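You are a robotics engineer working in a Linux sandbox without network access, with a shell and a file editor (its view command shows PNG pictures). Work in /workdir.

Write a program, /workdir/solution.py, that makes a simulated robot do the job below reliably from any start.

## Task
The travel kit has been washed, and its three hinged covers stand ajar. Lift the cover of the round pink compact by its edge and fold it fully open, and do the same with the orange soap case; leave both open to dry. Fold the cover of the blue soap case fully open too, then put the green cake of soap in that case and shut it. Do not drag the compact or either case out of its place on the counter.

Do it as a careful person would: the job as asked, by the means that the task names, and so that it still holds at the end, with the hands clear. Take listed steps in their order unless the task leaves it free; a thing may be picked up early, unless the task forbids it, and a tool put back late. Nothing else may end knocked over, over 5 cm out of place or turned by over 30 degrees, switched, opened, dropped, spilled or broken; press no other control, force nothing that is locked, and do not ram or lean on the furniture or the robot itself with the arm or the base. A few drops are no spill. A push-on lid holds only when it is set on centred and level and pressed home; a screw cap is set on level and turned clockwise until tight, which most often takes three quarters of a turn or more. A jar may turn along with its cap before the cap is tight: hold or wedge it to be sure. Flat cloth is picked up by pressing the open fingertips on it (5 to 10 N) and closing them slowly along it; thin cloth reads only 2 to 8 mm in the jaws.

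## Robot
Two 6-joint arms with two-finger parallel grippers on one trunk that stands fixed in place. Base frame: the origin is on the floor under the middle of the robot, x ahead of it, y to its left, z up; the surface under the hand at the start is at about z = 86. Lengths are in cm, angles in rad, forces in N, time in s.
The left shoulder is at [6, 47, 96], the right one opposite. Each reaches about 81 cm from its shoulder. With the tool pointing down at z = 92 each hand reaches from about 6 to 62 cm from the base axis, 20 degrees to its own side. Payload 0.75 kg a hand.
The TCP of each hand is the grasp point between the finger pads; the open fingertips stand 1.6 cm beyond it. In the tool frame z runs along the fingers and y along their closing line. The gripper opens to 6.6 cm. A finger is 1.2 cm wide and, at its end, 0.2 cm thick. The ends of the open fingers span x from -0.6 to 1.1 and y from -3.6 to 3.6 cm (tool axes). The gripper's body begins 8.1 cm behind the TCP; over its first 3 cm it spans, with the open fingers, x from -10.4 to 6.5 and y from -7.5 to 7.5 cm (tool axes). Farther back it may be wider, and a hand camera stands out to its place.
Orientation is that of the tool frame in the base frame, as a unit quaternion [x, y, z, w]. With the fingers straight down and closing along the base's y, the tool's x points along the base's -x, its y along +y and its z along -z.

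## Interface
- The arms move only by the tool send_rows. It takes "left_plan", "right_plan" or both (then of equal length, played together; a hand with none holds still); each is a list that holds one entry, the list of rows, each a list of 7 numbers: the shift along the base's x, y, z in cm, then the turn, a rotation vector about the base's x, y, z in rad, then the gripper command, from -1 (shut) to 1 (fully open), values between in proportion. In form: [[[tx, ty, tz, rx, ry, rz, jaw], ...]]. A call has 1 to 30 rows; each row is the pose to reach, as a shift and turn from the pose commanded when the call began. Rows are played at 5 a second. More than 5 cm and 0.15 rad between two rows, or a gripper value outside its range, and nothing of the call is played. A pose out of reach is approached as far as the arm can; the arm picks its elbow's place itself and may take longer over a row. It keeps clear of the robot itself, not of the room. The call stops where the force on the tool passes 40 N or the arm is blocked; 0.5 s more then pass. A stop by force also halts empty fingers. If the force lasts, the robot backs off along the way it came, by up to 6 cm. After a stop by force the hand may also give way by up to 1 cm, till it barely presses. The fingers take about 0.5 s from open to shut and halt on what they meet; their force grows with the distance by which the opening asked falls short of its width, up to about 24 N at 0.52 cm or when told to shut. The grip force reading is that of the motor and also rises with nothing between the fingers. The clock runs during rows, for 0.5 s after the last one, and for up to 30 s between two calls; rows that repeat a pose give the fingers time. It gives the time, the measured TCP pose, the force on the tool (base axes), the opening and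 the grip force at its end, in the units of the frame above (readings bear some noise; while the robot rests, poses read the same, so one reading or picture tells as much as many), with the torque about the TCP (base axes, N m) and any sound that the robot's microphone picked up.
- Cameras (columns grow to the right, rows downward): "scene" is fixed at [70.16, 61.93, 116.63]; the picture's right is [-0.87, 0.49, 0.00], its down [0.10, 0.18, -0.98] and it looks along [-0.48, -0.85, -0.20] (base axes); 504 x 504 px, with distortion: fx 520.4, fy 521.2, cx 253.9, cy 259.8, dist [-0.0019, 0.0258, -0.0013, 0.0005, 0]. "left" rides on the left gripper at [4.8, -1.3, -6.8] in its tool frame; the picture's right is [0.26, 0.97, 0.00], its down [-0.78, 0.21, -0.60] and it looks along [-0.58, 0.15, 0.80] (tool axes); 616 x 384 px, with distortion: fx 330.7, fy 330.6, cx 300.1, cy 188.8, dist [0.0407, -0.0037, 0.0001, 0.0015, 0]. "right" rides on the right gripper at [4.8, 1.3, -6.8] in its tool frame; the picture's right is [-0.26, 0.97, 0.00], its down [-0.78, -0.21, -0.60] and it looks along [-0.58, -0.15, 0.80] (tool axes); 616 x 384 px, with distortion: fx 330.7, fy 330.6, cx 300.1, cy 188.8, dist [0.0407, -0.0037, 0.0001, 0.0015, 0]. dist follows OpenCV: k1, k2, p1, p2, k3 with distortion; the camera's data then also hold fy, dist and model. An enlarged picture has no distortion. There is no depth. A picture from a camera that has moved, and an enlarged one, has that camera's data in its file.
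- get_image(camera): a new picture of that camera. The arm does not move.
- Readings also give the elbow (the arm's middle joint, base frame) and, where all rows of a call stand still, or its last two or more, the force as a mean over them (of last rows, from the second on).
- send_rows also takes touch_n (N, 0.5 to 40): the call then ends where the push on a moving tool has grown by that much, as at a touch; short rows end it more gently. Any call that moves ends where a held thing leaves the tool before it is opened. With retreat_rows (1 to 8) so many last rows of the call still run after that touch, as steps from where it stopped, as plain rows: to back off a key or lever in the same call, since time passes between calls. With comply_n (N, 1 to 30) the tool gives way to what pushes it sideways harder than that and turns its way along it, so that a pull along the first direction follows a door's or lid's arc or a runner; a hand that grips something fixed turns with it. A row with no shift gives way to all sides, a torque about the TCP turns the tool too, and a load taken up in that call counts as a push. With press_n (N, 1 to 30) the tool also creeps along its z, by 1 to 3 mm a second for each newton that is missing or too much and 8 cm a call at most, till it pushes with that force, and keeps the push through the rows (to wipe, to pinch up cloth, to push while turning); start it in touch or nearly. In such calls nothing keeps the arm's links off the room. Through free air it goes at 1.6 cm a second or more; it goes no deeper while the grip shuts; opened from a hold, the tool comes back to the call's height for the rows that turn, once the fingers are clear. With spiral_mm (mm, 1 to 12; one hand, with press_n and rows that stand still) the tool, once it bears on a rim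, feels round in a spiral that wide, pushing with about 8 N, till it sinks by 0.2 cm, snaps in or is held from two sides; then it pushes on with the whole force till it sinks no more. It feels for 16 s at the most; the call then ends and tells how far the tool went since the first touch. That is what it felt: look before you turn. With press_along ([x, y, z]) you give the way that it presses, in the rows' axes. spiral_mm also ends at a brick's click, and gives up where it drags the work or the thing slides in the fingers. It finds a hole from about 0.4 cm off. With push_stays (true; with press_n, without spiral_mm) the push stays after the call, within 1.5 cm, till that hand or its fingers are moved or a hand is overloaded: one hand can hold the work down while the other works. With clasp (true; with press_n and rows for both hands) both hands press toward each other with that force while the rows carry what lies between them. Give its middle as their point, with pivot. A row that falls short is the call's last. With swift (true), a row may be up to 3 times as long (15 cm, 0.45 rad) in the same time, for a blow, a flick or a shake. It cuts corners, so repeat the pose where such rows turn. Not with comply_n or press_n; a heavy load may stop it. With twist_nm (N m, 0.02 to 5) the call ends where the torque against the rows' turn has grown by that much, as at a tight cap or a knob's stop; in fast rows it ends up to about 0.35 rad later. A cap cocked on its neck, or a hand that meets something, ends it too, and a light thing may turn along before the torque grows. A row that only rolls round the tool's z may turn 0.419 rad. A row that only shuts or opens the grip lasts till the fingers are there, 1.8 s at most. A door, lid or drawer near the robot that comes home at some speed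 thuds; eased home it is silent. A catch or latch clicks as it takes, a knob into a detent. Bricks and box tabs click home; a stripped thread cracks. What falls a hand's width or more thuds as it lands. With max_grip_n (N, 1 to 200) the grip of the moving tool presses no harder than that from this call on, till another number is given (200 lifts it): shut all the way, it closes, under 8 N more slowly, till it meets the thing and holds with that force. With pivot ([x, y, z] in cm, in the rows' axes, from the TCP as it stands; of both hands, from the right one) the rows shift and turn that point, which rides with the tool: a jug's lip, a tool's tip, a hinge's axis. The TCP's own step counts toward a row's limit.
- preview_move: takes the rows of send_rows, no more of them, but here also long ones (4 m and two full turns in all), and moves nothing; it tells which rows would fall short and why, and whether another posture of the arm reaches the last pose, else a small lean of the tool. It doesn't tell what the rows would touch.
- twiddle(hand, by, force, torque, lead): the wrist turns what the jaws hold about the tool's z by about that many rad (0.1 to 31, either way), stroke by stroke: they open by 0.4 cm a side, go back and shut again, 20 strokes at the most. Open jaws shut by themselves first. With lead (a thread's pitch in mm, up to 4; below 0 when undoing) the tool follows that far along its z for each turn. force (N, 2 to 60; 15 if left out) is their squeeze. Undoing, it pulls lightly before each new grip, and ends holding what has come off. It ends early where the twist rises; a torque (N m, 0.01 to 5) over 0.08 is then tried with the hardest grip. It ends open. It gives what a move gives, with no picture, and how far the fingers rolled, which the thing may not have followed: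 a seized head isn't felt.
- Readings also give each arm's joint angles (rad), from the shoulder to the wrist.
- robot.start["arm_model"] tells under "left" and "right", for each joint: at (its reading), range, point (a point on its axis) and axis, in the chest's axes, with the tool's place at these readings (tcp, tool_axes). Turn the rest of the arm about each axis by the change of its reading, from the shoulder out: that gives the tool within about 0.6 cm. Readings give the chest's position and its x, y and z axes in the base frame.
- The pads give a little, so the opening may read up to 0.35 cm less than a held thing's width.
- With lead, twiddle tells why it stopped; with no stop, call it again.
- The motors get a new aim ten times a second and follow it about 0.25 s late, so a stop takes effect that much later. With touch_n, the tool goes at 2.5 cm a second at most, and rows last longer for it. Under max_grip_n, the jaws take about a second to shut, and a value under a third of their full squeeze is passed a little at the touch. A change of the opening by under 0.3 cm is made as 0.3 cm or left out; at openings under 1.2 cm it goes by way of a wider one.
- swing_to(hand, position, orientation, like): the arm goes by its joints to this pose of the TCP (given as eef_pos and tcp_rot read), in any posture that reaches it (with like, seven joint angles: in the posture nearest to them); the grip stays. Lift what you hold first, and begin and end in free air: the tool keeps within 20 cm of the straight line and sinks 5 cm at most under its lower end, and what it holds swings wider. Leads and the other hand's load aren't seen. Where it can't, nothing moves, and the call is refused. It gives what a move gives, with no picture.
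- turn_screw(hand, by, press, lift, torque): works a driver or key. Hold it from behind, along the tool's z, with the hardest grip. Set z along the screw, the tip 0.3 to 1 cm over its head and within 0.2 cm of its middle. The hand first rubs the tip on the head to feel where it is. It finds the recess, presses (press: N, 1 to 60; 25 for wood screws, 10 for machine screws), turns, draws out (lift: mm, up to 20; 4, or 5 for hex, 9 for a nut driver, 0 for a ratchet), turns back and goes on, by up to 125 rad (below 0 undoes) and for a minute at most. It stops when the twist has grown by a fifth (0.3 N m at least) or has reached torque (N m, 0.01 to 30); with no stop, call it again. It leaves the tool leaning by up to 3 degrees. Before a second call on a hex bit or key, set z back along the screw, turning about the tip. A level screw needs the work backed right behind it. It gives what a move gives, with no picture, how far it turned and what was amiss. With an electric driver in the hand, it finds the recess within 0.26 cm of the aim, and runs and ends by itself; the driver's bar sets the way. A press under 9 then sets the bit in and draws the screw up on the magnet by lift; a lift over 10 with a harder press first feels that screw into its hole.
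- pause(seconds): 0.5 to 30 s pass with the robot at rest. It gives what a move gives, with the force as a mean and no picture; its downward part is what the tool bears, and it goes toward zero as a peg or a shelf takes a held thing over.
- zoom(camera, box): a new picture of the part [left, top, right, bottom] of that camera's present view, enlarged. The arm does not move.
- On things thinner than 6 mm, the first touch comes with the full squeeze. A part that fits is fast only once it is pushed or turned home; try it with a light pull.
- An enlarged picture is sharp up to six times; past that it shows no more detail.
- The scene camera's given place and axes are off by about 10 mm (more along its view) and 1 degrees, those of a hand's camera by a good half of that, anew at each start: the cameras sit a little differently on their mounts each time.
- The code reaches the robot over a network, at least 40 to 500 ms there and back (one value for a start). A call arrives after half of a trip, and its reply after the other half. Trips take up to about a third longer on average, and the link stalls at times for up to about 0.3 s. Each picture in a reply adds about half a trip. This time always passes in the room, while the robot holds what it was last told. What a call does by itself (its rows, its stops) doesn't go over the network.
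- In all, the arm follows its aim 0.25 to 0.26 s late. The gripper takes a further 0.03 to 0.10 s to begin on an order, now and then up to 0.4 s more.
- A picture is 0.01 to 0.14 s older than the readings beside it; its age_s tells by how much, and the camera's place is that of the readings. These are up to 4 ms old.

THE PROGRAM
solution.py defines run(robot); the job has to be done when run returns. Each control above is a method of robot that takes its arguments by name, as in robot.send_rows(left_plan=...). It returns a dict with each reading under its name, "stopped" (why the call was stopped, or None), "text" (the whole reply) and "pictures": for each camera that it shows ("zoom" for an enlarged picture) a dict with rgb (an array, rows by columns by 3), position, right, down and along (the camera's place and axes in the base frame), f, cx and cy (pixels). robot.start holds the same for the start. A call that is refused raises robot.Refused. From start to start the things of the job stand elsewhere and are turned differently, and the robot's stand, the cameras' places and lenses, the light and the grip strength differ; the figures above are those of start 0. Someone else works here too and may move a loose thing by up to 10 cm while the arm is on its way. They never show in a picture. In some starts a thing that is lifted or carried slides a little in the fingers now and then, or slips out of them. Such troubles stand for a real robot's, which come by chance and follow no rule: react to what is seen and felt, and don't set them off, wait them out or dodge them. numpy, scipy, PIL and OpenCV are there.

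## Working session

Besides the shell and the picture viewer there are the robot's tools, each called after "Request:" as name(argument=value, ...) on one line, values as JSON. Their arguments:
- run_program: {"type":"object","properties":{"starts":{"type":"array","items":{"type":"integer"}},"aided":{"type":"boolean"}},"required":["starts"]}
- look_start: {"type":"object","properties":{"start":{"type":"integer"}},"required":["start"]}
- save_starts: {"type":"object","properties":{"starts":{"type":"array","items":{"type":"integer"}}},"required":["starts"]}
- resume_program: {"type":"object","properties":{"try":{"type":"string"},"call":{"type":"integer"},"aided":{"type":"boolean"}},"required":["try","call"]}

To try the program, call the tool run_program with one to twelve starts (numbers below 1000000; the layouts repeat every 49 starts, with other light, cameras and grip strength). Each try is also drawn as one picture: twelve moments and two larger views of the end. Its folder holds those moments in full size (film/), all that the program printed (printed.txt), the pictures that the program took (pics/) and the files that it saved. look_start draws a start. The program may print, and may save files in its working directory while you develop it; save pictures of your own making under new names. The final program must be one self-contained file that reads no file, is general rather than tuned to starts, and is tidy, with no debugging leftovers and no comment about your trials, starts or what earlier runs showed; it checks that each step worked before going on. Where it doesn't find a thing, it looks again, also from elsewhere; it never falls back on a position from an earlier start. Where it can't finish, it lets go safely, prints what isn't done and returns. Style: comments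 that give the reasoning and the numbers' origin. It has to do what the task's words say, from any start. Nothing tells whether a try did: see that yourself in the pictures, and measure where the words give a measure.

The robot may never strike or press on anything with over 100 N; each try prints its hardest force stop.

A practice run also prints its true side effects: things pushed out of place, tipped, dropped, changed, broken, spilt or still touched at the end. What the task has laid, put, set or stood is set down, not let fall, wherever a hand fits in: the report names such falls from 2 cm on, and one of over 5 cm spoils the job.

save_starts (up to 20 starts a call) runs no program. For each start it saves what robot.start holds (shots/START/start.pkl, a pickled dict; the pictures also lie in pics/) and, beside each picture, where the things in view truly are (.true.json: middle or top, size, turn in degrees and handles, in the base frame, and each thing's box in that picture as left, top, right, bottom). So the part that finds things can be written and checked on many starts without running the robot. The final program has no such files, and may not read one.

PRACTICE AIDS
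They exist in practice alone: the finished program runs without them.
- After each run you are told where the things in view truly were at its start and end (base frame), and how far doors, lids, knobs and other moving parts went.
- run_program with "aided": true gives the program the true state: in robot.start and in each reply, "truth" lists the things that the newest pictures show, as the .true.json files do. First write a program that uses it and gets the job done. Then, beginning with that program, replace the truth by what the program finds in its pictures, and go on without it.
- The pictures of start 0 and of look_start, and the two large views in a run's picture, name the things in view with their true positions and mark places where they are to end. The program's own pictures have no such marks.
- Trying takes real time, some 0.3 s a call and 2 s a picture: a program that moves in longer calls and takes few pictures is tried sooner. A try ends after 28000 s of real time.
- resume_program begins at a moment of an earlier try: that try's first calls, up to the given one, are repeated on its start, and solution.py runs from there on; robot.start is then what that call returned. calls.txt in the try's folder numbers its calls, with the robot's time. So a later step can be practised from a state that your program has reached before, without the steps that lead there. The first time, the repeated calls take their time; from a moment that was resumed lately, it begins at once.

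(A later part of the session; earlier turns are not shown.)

Request:
run_program(starts=[0], aided=true)

```text
start 0: the program ran to its end; ended at 333 s after 188 calls; force stops 0; side effects: none; picture: runs/012_start0/film.png
truly, at the start (base frame, cm): compact lid middle [47.8, -25.0, 90.0], turned to 50.0 degrees (shut 0.0, open 125.0); soap case lid middle [57.1, -5.5, 91.5], turned to 29.8 degrees (shut 0.0, open 130.0); soap case lid middle [37.0, 8.0, 91.5], turned to 29.8 degrees (shut 0.0, open 130.0); cake of soap middle [37.7, -12.3, 87.3], turned 107.0 degrees; soap case middle [56.8, -6.1, 87.6], turned -30.0 degrees; soap case middle [36.3, 8.0, 87.6], turned -90.0 degrees; powder compact middle [46.3, -25.0, 86.5], turned -90.0 degrees; press stud middle [56.6, 16.5, 86.7], turned -96.0 degrees; press stud middle [56.5, 19.2, 86.7], turned -100.0 degrees; press stud middle [56.8, 21.8, 86.7], turned -88.0 degrees; press stud middle [59.1, 16.6, 86.7], turned -91.0 degrees; stud tray middle [58.9, 18.0, 86.7], turned -90.0 degrees; press stud middle [59.1, 19.4, 86.7], turned -100.0 degrees; press stud middle [59.2, 21.9, 86.7], turned -99.0 degrees; tailor chalk middle [54.9, 30.9, 86.3], turned 20.0 degrees; measuring jug middle [56.2, -50.0, 93.2], turned -60.0 degrees
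truly, at the end (base frame, cm): compact lid middle [52.1, -24.1, 89.8], turned to 125.0 degrees (shut 0.0, open 125.0); soap case lid middle [60.3, -0.7, 91.6], turned to 130.0 degrees (shut 0.0, open 130.0); soap case lid middle [43.1, 9.5, 91.6], turned to 130.0 degrees (shut 0.0, open 130.0); cake of soap middle [37.7, -12.3, 87.3], turned 107.0 degrees; soap case middle [56.6, -5.5, 87.6], turned -38.0 degrees; soap case middle [37.4, 7.6, 87.6], turned -71.0 degrees; powder compact middle [46.5, -25.0, 86.5], turned -81.0 degrees; press stud middle [56.6, 16.5, 86.7], turned -96.0 degrees; press stud middle [59.1, 16.6, 86.7], turned -91.0 degrees; stud tray middle [58.9, 18.0, 86.7], turned -90.0 degrees; press stud middle [56.5, 19.2, 86.7], turned -100.0 degrees; press stud middle [59.1, 19.4, 86.7], turned -100.0 degrees; press stud middle [56.8, 21.8, 86.7], turned -88.0 degrees; press stud middle [59.2, 21.9, 86.7], turned -99.0 degrees; press lever middle [72.7, 9.0, 114.3], turned to -0.0 degrees (shut 0.0, open 38.0); press ram middle [80.4, 9.0, 101.1], slid to 0.0 (shut 0.0, open 3.8)
truly, parts that move: compact lid turns from 0 (shut) to 125 (open) degrees: 50 at the start, 50 to 125 on the way, 125 at the end; soap case lid turns from 0 (shut) to 130 (open) degrees: 29.8 at the start, 29.8 to 62.5 on the way, 62.5 at the end; soap case lid turns from 0 (shut) to 130 (open) degrees: 29.8 at the start, 29.8 to 29.8 on the way, 29.8 at the end; platform top drawer slides from 0 (shut) to 346 (open) mm: 0 at the start, 0 to 0 on the way, 0 at the end; platform third drawer slides from 0 (shut) to 346 (open) mm: 0 at the start, 0 to 0 on the way, 0 at the end; soap case lid turns from 0 (shut) to 130 (open) degrees: 36.2 at the start, 36.2 to 36.3 on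 the way, 36.3 at the end; soap case lid turns from 0 (shut) to 130 (open) degrees: 38.8 at the start, 38.8 to 41.8 on the way, 41.8 at the end; soap case lid turns from 0 (shut) to 130 (open) degrees: 45.3 at the start, 45.3 to 45.3 on the way, 45.3 at the end
[-10 -14   3] g0 56.6 -6 87.6 -33 0 55.3 |
#156 e[-2  1  1] gap 4.3/4.4 F[-13 -15   2] g0 56.6 -5.9 87.6 -34 0 58.8 |
#157 e[-1  0  1] gap 4.7/4.7 F[-13 -17   3] g0 56.6 -5.9 87.6 -34 0 62.5 |
#158 e[-1  0 -2] gap 4.0/3.9 F[-1 -4 -8] g0 56.6 -5.9 87.6 -34 0 62.5 |
#159 e[ 0  1 -3] gap 4.0/3.9 F[14 16 -4] g0 56.6 -5.9 87.6 -34 0 62.5 |
#160 e[ 0 -1  1] gap 4.0/3.9 F[  0  -3 -10] g0 56.6 -5.9 87.6 -34 0 62.5 |
#162 e[1 0 3] gap 6.6/6.6 F[ 3  2 -6] g0 56.6 -5.9 87.6 -34 0 62.5 |
 #163 view 15 blue case q 0.71 seen 0.96 est [ 56.78  -6.37 -34.67  63.12] chg [-0.28  0.25 -0.  ] true [56.6, -5.9, 87.6, -34.0, 0, 62.5]
plan right [ 4.    1.    1.   36.    4.76  1.57  0.36  0.05  0.02]
#164 e[ 1 -2 -1] gap 6.6/6.6 F[-14 -17  -4] g0 56.6 -5.9 87.6 -34 0 62.5 |
 #165 view 16 blue case q 0.85 seen 0.97 est [ 56.78  -6.41 -34.83  62.99] chg [ 0.   -0.06 -0.02] true [56.6, -5.9, 87.6, -34.0, 0, 62.5]
#167 e[ 0  0 -1] gap 0.0/0.0 F[4 4 6] g19 56.6 -5.9 87.6 -34 0 62.5 |
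#168 e[-1  0 -2] gap 0.0/0.0 F[-19 -16   0] g18 56.6 -5.9 87.6 -34 0 62.5 |
#169 e[ 0  0 -1] gap 0.0/0.0 F[-17 -16  -2] g18 56.6 -5.9 87.6 -34 0 62.5 |
#170 e[0 0 1] gap 0.0/0.0 F[-19 -17   0] g18 56.6 -5.9 87.6 -34 0 62.5 |
#171 e[ 1 -1 -1] gap 0.0/0.0 F[-13 -13   4] g18 56.6 -5.9 87.6 -34 0 62.5 |
#172 e[-1  2  0] gap 1.3/1.3 F[-19 -19   0] g0 56.4 -6.3 87.6 -35 0 68.3 |
#173 e[0 2 0] gap 1.7/1.7 F[-20 -19   0] g0 56.4 -6.3 87.6 -35 0 68.3 |
#174 e[0 1 0] gap 2.1/2.1 F[-19 -19  -1] g0 56.4 -6.1 87.6 -37 0 68.9 |
#175 e[0 1 0] gap 2.4/2.4 F[-20 -20  -2] g0 56.4 -6 87.6 -39 0 70.5 |
#176 e[0 2 0] gap 2.8/2.8 F[-20 -20   0] g0 56.4 -5.9 87.6 -39 0 74.6 |
#177 e[-2  2  0] gap 3.2/3.2 F[-20 -18  -2] g0 56.3 -5.9 87.6 -39 0 79.3 |
#178 e[-1  2  1] gap 3.6/3.6 F[-21 -20   0] g0 56.3 -5.8 87.6 -39 0 82.3 |
#179 e[-1  1  1] gap 3.9/3.9 F[-18 -18  -1] g0 56.4 -5.8 87.6 -40 0 84.9 |
#180 e[-1  1  1] gap 4.3/4.3 F[-20 -21  -1] g0 56.5 -5.6 87.6 -39 0 116.4 |
#181 e[0 2 2] gap 4.7/4.7 F[-22 -21  -2] g0 56.5 -5.6 87.6 -38 0 130 |
#182 e[0 2 2] gap 5.1/5.1 F[-22 -21  -2] g0 56.6 -5.5 87.6 -38 0 130 |
#183 e[-1  4  6] gap 4.3/4.3 F[24 24 -1] g0 56.6 -5.5 87.6 -38 0 130 |
#184 e[-2  0 -2] gap 4.3/4.3 F[21 18 -2] g0 56.6 -5.5 87.6 -38 0 130 |
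#185 e[ 0  1 -1] gap 4.3/4.3 F[17 20  2] g0 56.6 -5.5 87.6 -38 0 130 |
#187 e[-1 -1 -2] gap 6.6/6.6 F[ 7  7 -4] g0 56.6 -5.5 87.6 -38 0 130 |
 #188 view 17 blue case q 0.75 seen 0.73 est [ 56.74  -6.03 -38.56 129.29] chg [-0.04  0.41  0.08] true [56.6, -5.5, 87.6, -38.0, 0, 130.0]
```

```bash
cd /workdir; cat runs/012_start0/printed.txt | cut -c1-170 | head -150
```

```text
the pink compact [ 46.47 -25.72 270.02  49.4 ] [46.3, -25.0, 86.5, -90.0, 0, 50.0]
the orange case [ 36.42   7.47 -90.15  29.59] [36.3, 8.0, 87.6, -90.0, 0, 29.8]
the blue case [ 57.    -6.74 -30.17  30.69] [56.8, -6.1, 87.6, -30.0, 0, 29.8]
the soap [ 37.76 -12.82 108.09   0.  ] [37.7, -12.3, 87.3, 107.0, 0, 0]
plan right [ 0.   -1.   -1.   50.    3.    0.28  0.29  0.23  0.02]
#19 e[0 3 0] gap 6.6/6.6 F[19  3  3] g0 46.3 -25 86.5 -90 0 50 |
 #20 view 6 pink compact q 0.83 seen 1.00 est [ 46.48 -25.56 270.08  49.33] chg [ 0.09  0.32 -0.11] true [46.3, -25.0, 86.5, -90.0, 0, 50.0]
#22 e[ 2 -2  2] gap 0.0/0.0 F[16  2 -2] g16 46.3 -25 86.5 -90 0 50 |
#23 e[ 0  2 -1] gap 0.0/0.0 F[ 4 -1  6] g17 46.3 -25 86.5 -90 0 50 |
#24 e[ 1  0 -1] gap 0.0/0.0 F[-13  -1   0] g16 46.3 -25 86.5 -90 0 50 |
#25 e[-1  0  0] gap 0.0/0.0 F[ 4 -1  6] g17 46.3 -25 86.5 -90 0 50 |
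#26 e[0 1 4] gap 0.0/0.0 F[ 0 -3 10] g16 46.4 -24.9 86.5 -90 0 50 |
#27 e[0 1 4] gap 1.3/1.3 F[14  1  1] g0 46 -24.8 86.5 -85 0 59 |
#28 e[-1  1  4] gap 1.6/1.7 F[13  0  1] g0 45.9 -24.8 86.5 -86 0 59 |
#29 e[-1  1  4] gap 2.0/2.0 F[14  1  1] g0 46 -24.8 86.5 -86 0 58.9 |
#30 e[-1  1  4] gap 2.4/2.4 F[9 2 0] g0 46 -24.8 86.5 -85 0 62 |
#31 e[0 0 5] gap 2.8/2.8 F[-15  -2   3] g0 46.1 -25 86.5 -84 0 65.4 |
#32 e[ 1 -1  5] gap 3.1/3.2 F[-16  -2   3] g0 46.1 -25 86.5 -83 0 68.5 |
#33 e[ 0 -1  4] gap 3.5/3.5 F[-14  -2   4] g0 46.1 -25 86.5 -83 0 73.5 |
#34 e[1 0 5] gap 3.9/3.9 F[-16  -1   3] g0 46.1 -25 86.5 -83 0 79.4 |
#35 e[ 0 -1  4] gap 4.3/4.3 F[-17  -2   4] g0 46.1 -25 86.5 -83 0 86.5 |
#36 e[ 1 -1  4] gap 4.7/4.7 F[-16  -2   6] g0 46.1 -24.9 86.5 -83 0 93.5 |
#37 e[0 0 4] gap 5.0/5.0 F[-17  -2   4] g0 46.1 -24.9 86.5 -83 0 103.2 |
#38 e[0 1 4] gap 5.4/5.4 F[-16  -1   3] g0 46.1 -24.9 86.5 -83 0 115.9 |
#39 e[1 0 4] gap 5.7/5.8 F[-17  -2   4] g0 46.2 -24.9 86.6 -83 1 125 |
#40 e[ 2 -1  7] gap 6.0/6.2 F[-17  -2   6] g0 46.3 -24.9 86.9 -83 7 125 |
#41 e[ 1 -2  2] gap 5.3/5.4 F[ 0 -1 -6] g0 46.5 -24.9 86.7 -83 3 125 |
#42 e[-1  0  0] gap 5.3/5.4 F[ 7  2 -8] g0 46.5 -25 86.5 -81 0 125 |
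#43 e[ 0  2 -1] gap 5.3/5.4 F[ 0  0 -9] g0 46.5 -25 86.5 -81 0 125 |
#45 e[0 2 3] gap 6.6/6.6 F[16  4  1] g0 46.5 -25 86.5 -81 0 125 |
 #46 view 7 pink compact q 0.77 seen 0.99 est [ 46.58 -25.51 278.21 125.44] chg [ 0.2  -0.03 -0.02] true [46.5, -25.0, 86.5, -81.0, 0, 125.0]
plan left [ 1.   -1.    1.   35.    3.02  0.39  0.35  0.1   0.02]
#48 e[ 1  2 -2] gap 6.6/6.6 F[12  2 10] g0 36.3 8 87.6 -90 0 29.8 |
#50 e[ 1 -3  2] gap 6.6/6.6 F[-4 16 -1] g0 36.3 8 87.6 -90 0 29.8 |
 #51 view 8 orange case q 0.95 seen 1.00 est [ 36.65   7.59 -90.49  29.98] chg [ 0.39  0.53 -0.08] true [36.3, 8.0, 87.6, -90.0, 0, 29.8]
#53 e[-3 -1 -1] gap 0.0/0.0 F[-6 21 -1] g18 36.3 8 87.6 -90 0 29.8 |
#54 e[-1 -1  3] gap 0.0/0.0 F[  7 -24  -3] g19 36.3 8 87.6 -90 0 29.8 |
#55 e[ 1  0 -1] gap 0.0/0.0 F[-7 19  0] g19 36.3 8 87.6 -90 0 29.8 |
#56 e[ 0 -1 -1] gap 0.0/0.0 F[-5 20  0] g18 36.3 8 87.6 -90 0 29.8 |
#57 e[-2  0  0] gap 0.0/0.0 F[  6 -24  -3] g18 36.3 8 87.6 -90 0 29.8 |
#58 e[-1  1 -1] gap 0.0/0.0 F[ 0 -5  6] g18 36.3 8 87.6 -90 0 29.8 |
#59 e[-1 -1  0] gap 1.3/1.3 F[-6 20  1] g0 36.1 7.9 87.6 -89 0 36.2 |
#60 e[-1 -1  0] gap 1.7/1.7 F[-5 20  1] g0 36.1 7.9 87.6 -90 0 36.3 |
#61 e[0 0 0] gap 2.0/2.1 F[-5 15  1] g0 36.2 7.9 87.6 -90 0 38.8 |
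#62 e[ 0 -1  0] gap 2.4/2.4 F[-4  8  2] g0 36.2 8 87.6 -90 0 41.8 |
#63 e[ 0 -1  1] gap 2.8/2.8 F[ 0  0 -7] g0 36.2 8 87.6 -89 0 45.3 |
#64 e[-1 -1  4] gap 3.2/3.2 F[  5 -20  -3] g0 36.4 8 87.6 -87 0 48.1 |
#65 e[0 0 3] gap 3.6/3.6 F[ 0 -2 -7] g0 36.6 8 87.6 -85 0 48.2 |
#66 e[-1  2  2] gap 4.0/4.0 F[-1  0 -7] g0 36.6 8 87.6 -85 0 51.2 |
#67 e[-1 -1  4] gap 4.4/4.4 F[  3 -15  -4] g0 36.7 8 87.6 -84 0 54.5 |
#68 e[-1  0  2] gap 4.7/4.7 F[-4 11  4] g0 36.6 8 87.6 -84 0 58 |
#69 e[0 0 2] gap 4.0/3.9 F[  5 -16  -4] g0 36.6 8 87.6 -84 0 58 |
#70 e[-2  1  0] gap 4.0/3.9 F[-6 23 -1] g0 36.6 8 87.6 -84 0 58 |
#71 e[-2 -2 -1] gap 4.0/3.9 F[  5 -22   0] g0 36.6 8 87.6 -84 0 58 |
#73 e[-1 -1  1] gap 6.6/6.6 F[  4 -20   0] g0 36.6 8 87.6 -84 0 58 |
 #74 view 9 orange case q 0.80 seen 0.97 est [ 36.96   7.62 -84.35  61.75] chg [0.34 0.04 0.  ] true [36.6, 8.0, 87.6, -84.0, 0, 58.0]
plan right [ 7.   -1.    1.   61.    3.13  0.57  0.33  0.16  0.02]
#76 e[-4  2  0] gap 6.6/6.6 F[11 -1  7] g0 36.6 8 87.6 -84 0 58 |
#78 e[ 2 -2  0] gap 6.6/6.6 F[-12 -18  -5] g0 36.6 8 87.6 -84 0 58 |
 #79 view 10 orange case q 0.87 seen 1.00 est [ 36.97   7.68 -84.28  60.44] chg [0.03 0.18 0.1 ] true [36.6, 8.0, 87.6, -84.0, 0, 58.0]
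#81 e[ 1 -1 -1] gap 0.0/0.0 F[2 4 6] g17 36.6 8 87.6 -84 0 58 |
#82 e[ 2 -2 -1] gap 0.0/0.0 F[-11 -18   0] g18 36.6 8 87.6 -84 0 58 |
#83 e[ 0 -1 -1] gap 0.0/0.0 F[-10 -14  -2] g18 36.6 8 87.6 -84 0 58 |
#84 e[ 0 -1 -1] gap 0.0/0.0 F[ -9 -12  -1] g17 36.6 8 87.6 -84 0 58 |
#85 e[0 1 1] gap 0.0/0.0 F[ 1  1 -7] g18 36.6 8 87.6 -84 0 58 |
#86 e[ 0 -1  0] gap 0.0/0.0 F[-11 -16   1] g18 36.6 8 87.6 -84 0 58 |
#87 e[0 1 3] gap 0.0/0.0 F[ 5  4 10] g18 36.6 8.1 87.6 -84 0 58 |
#88 e[ 1 -1  0] gap 1.3/1.3 F[14 18 -4] g0 35.9 7.9 87.6 -79 0 64.8 |
#89 e[ 0 -1  1] gap 1.7/1.7 F[13 18 -4] g0 35.9 7.9 87.6 -79 0 64.8 |
#90 e[ 0 -1  0] gap 2.0/2.0 F[11 16 -4] g0 36 8 87.6 -78 0 64.8 |
#91 e[ 1 -1  1] gap 2.4/2.4 F[ -8 -11   2] g0 36.2 8 87.6 -76 0 64.9 |
#92 e[ 1 -2  1] gap 2.8/2.8 F[-12 -15   0] g0 36.4 8.1 87.6 -74 0 64.9 |
#93 e[ 0 -1  1] gap 3.2/3.2 F[-13 -15   1] g0 36.5 8.2 87.6 -72 0 66 |
#94 e[0 0 1] gap 3.5/3.5 F[-14 -16  -1] g0 36.5 8.2 87.6 -71 0 67.2 |
#95 e[ 0 -2  0] gap 3.9/3.9 F[-14 -15   1] g0 36.5 8.2 87.6 -70 0 69.7 |
#96 e[ 1 -1  2] gap 4.3/4.3 F[-12 -11   2] g0 36.5 8.2 87.6 -68 0 73.1 |
#97 e[ 1 -1  1] gap 4.7/4.7 F[-14 -15   0] g0 36.6 8.2 87.6 -67 0 77.3 |
#98 e[0 1 2] gap 5.0/5.0 F[-12 -14   0] g0 36.6 8.2 87.6 -66 0 81.2 |
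#99 e[0 1 2] gap 5.4/5.4 F[-14 -14   1] g0 36.6 8.2 87.6 -66 0 87 |
#100 e[ 1 -1  1] gap 5.8/5.8 F[-16 -16   1] g0 36.5 8.2 87.6 -65 0 94.5 |
#101 e[ 2 -1  2] gap 6.2/6.2 F[-16 -17   0] g0 36.5 8.1 87.6 -65 0 111 |
#102 e[ 2 -1  2] gap 5.5/5.4 F[-3 -2 -8] g0 36.5 8.1 87.6 -65 0 111 |
#103 e[2 0 0] gap 5.5/5.4 F[16 18 -3] g0 36.5 8.1 87.6 -65 0 111 |
#104 e[ 1 -1  2] gap 5.5/5.4 F[ 0 -1 -9] g0 36.5 8.1 87.6 -65 0 111 |
#106 e[-1  0  6] gap 6.6/6.6 F[ 5  6 -2] g0 36.5 8.1 87.6 -65 0 111 |
 #107 view 11 orange case q 0.91 seen 0.90 est [ 36.84   7.71 -65.53 112.64] chg [-0.17  0.05  0.07] true [36.5, 8.1, 87.6, -65.0, 0, 111.0]
plan right [ 6.   -1.   -1.   61.    3.62  4.16  0.4   0.17  0.02]
#110 e[3 1 4] gap 6.6/6.6 F[-5 -3  2] g0 36.5 8.1 87.6 -65 0 111 |
 #111 view 12 orange case q 0.84 seen 0.89 est [ 36.94   7.66 -65.55 111.75] chg [ 0.46 -0.15 -0.11] true [36.5, 8.1, 87.6, -65.0, 0, 111.0]
#113 e[-1  0 -2] gap 0.0/0.0 F[17 16 -1] g19 36.5 8.1 87.6 -65 0 111 |
#114 e[ 0 -2 -3] gap 0.0/0.0 F[-13 -16   2] g19 36.5 8.1 87.6 -65 0 111 |
#115 e[ 0 -1  0] gap 0.0/0.0 F[-13 -16   0] g19 36.5 8.1 87.6 -65 0 111 |
#116 e[2 1 0] gap 0.0/0.0 F[-10 -13   2] g19 36.5 8.1 87.6 -65 0 111 |
#117 e[-1  0  0] gap 0.0/0.0 F[6 4 8] g19 36.4 8.1 87.6 -65 0 111 |
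#118 e[-1 -1  0] gap 1.3/1.3 F[13 16 -2] g0 36.4 7.8 87.6 -65 0 111 |
#119 e[-1 -1  1] gap 1.7/1.7 F[13 16 -2] g0 36.4 7.6 87.6 -65 0 111 |
#120 e[-2 -2  1] gap 2.0/2.0 F[ 6  6 -3] g0 36.3 7.5 87.6 -66 0 111 |
#121 e[1 1 1] gap 2.4/2.4 F[-14 -15   3] g0 36.3 7.5 87.6 -66 0 111 |
#122 e[ 1  0 -1] gap 2.8/2.8 F[-12 -12   2] g0 36.3 7.5 87.6 -66 0 111.1 |
#123 e[1 0 0] gap 3.1/3.1 F[-15 -15   2] g0 36.3 7.4 87.6 -66 0 111.1 |
#124 e[0 0 0] gap 3.5/3.5 F[-16 -16   0] g0 36.3 7.4 87.6 -66 0 111.1 |
#125 e[-1  0 -1] gap 3.9/3.8 F[-16 -15   0] g0 36.3 7.3 87.6 -66 0 111.1 |
#126 e[-1 -1 -1] gap 4.2/4.2 F[-15 -15   0] g0 36.2 7.3 87.6 -66 0 111.1 |
#127 e[ 0 -1 -1] gap 4.6/4.6 F[-16 -16   1] g0 36.2 7.2 87.6 -66 0 111.1 |
#128 e[ 0 -1 -2] gap 5.0/4.9 F[-16 -17   0] g0 36.3 7.2 87.6 -66 0 122.5 |
#129 e[ 0  0 -1] gap 5.3/5.3 F[-18 -17   0] g0 36.4 7.2 87.7 -67 1 130 |
#130 e[-1  0  0] gap 5.6/5.7 F[-19 -18  -1] g0 36.9 7.4 87.7 -69 2 130 |
#131 e[-1  0  1] gap 6.0/6.0 F[-20 -19   0] g0 37.5 7.6 87.8 -71 3 130 |
#132 e[-1  0  0] gap 5.2/5.2 F[-2 -2 -9] g0 37.4 7.6 87.6 -71 0 130 |
#133 e[ 0 -2 -2] gap 5.2/5.2 F[21 21 -1] g0 37.4 7.6 87.6 -71 0 130 |
#134 e[ 0  0 -1] gap 5.2/5.2 F[21 18  2] g0 37.4 7.6 87.6 -71 0 130 |
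#136 e[ 0 -1 -2] gap 6.6/6.6 F[17 14  0] g0 37.4 7.6 87.6 -71 0 130 |
 #137 view 13 orange case q 0.78 seen 0.75 est [ 37.9    7.13 -71.86 130.05] chg [ 1.07 -0.58  0.04] true [37.4, 7.6, 87.6, -71.0, 0, 130.0]
plan right [ 1.    1.    1.   42.    2.26  0.43  0.2   0.37  0.02]
#140 e[-1 -2 -2] gap 6.6/6.6 F[13 18 -1] g0 56.8 -6.1 87.6 -30 0 29.8 |
 #141 view 14 blue case q 0.81 seen 1.00 est [ 57.02  -6.59 -30.49  30.28] chg [ 0.   -0.06 -0.03] true [56.8, -6.1, 87.6, -30.0, 0, 29.8]
#143 e[1 1 2] gap 0.0/0.0 F[1 5 7] g19 56.8 -6.1 87.6 -30 0 29.8 |
#144 e[-1  1 -1] gap 0.0/0.0 F[-13 -13   2] g18 56.8 -6.1 87.6 -30 0 29.8 |
#145 e[ 0  0 -1] gap 0.0/0.0 F[3 4 6] g20 56.8 -6.1 87.6 -30 0 29.8 |
#146 e[0 1 1] gap 0.0/0.0 F[-15 -14   3] g19 56.8 -6.1 87.6 -30 0 29.8 |
#147 e[ 2 -1  2] gap 0.0/0.0 F[1 4 6] g19 56.8 -6.1 87.6 -30 0 29.8 |
#148 e[1 1 1] gap 1.3/1.3 F[13 14 -4] g0 56.7 -6.1 87.6 -31 0 39 |
#149 e[0 2 2] gap 1.7/1.7 F[10  9 -5] g0 56.5 -6.1 87.6 -31 0 39 |
#150 e[-1  2  3] gap 2.1/2.1 F[-2 -2 -7] g0 56.6 -6 87.6 -32 0 40.2 |
#151 e[-1  1  2] gap 2.5/2.4 F[-8 -9  5] g0 56.6 -5.9 87.6 -33 0 42.4 |
#152 e[-2  1  1] gap 2.8/2.8 F[-10 -13   2] g0 56.6 -6 87.6 -33 0 44.5 |
#153 e[-2  0  1] gap 3.1/3.2 F[-13 -15   4] g0 56.6 -6 87.6 -33 0 48 |
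#154 e[-1  0  2] gap 3.5/3.6 F[-11 -13   4] g0 56.6 -6 87.6 -33 0 51.7 |
#155 e[-2  1  2] gap 3.9/4.0 F[-10 -14   3] g0 56.6 -6 87.6 -33 0 55.3 |
#156 e[-2  1  1] gap 4.3/4.4 F[-13 -15   2] g0 56.6 -5.9 87.6 -34 0 58.8 |
#157 e[-1  0  1] gap 4.7/4.7 F[-13 -17   3] g0 56.6 -5.9 87.6 -34 0 62.5 |
#158 e[-1  0 -2] gap 4.0/3.9 F[-1 -4 -8] g0 56.6 -5.9 87.6 -34 0 62.5 |
#159 e[ 0  1 -3] gap 4.0/3.9 F[14 16 -4] g0 56.6 -5.9 87.6 -34 0 62.5 |
#160 e[ 0 -1  1] gap 4.0/3.9 F[  0  -3 -10] g0 56.6 -5.9 87.6 -34 0 62.5 |
#162 e[1 0 3] gap 6.6/6.6 F[ 3  2 -6] g0 56.6 -5.9 87.6 -34 0 62.5 |
 #163 view 15 blue case q 0.71 seen 0.96 est [ 56.78  -6.37 -34.67  63.12] chg [-0.28  0.25 -0.  ] true [56.6, -5.9, 87.6, -34.0, 0, 62.5]
plan right [ 4.    1.    1.   36.    4.76  1.57  0.36  0.05  0.02]
#164 e[ 1 -2 -1] gap 6.6/6.6 F[-14 -17  -4] g0 56.6 -5.9 87.6 -34 0 62.5 |
 #165 view 16 blue case q 0.85 seen 0.97 est [ 56.78  -6.41 -34.83  62.99] chg [ 0.   -0.06 -0.02] true [56.6, -5.9, 87.6, -34.0, 0, 62.5]
#167 e[ 0  0 -1] gap 0.0/0.0 F[4 4 6] g19 56.6 -5.9 87.6 -34 0 62.5 |
#168 e[-1  0 -2] gap 0.0/0.0 F[-19 -16   0] g18 56.6 -5.9 87.6 -34 0 62.5 |
#169 e[ 0  0 -1] gap 0.0/0.0 F[-17 -16  -2] g18 56.6 -5.9 87.6 -34 0 62.5 |
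#170 e[0 0 1] gap 0.0/0.0 F[-19 -17   0] g18 56.6 -5.9 87.6 -34 0 62.5 |
#171 e[ 1 -1 -1] gap 0.0/0.0 F[-13 -13   4] g18 56.6 -5.9 87.6 -34 0 62.5 |
#172 e[-1  2  0] gap 1.3/1.3 F[-19 -19   0] g0 56.4 -6.3 87.6 -35 0 68.3 |
#173 e[0 2 0] gap 1.7/1.7 F[-20 -19   0] g0 56.4 -6.3 87.6 -35 0 68.3 |
#174 e[0 1 0] gap 2.1/2.1 F[-19 -19  -1] g0 56.4 -6.1 87.6 -37 0 68.9 |
#175 e[0 1 0] gap 2.4/2.4 F[-20 -20  -2] g0 56.4 -6 87.6 -39 0 70.5 |
#176 e[0 2 0] gap 2.8/2.8 F[-20 -20   0] g0 56.4 -5.9 87.6 -39 0 74.6 |
#177 e[-2  2  0] gap 3.2/3.2 F[-20 -18  -2] g0 56.3 -5.9 87.6 -39 0 79.3 |
```

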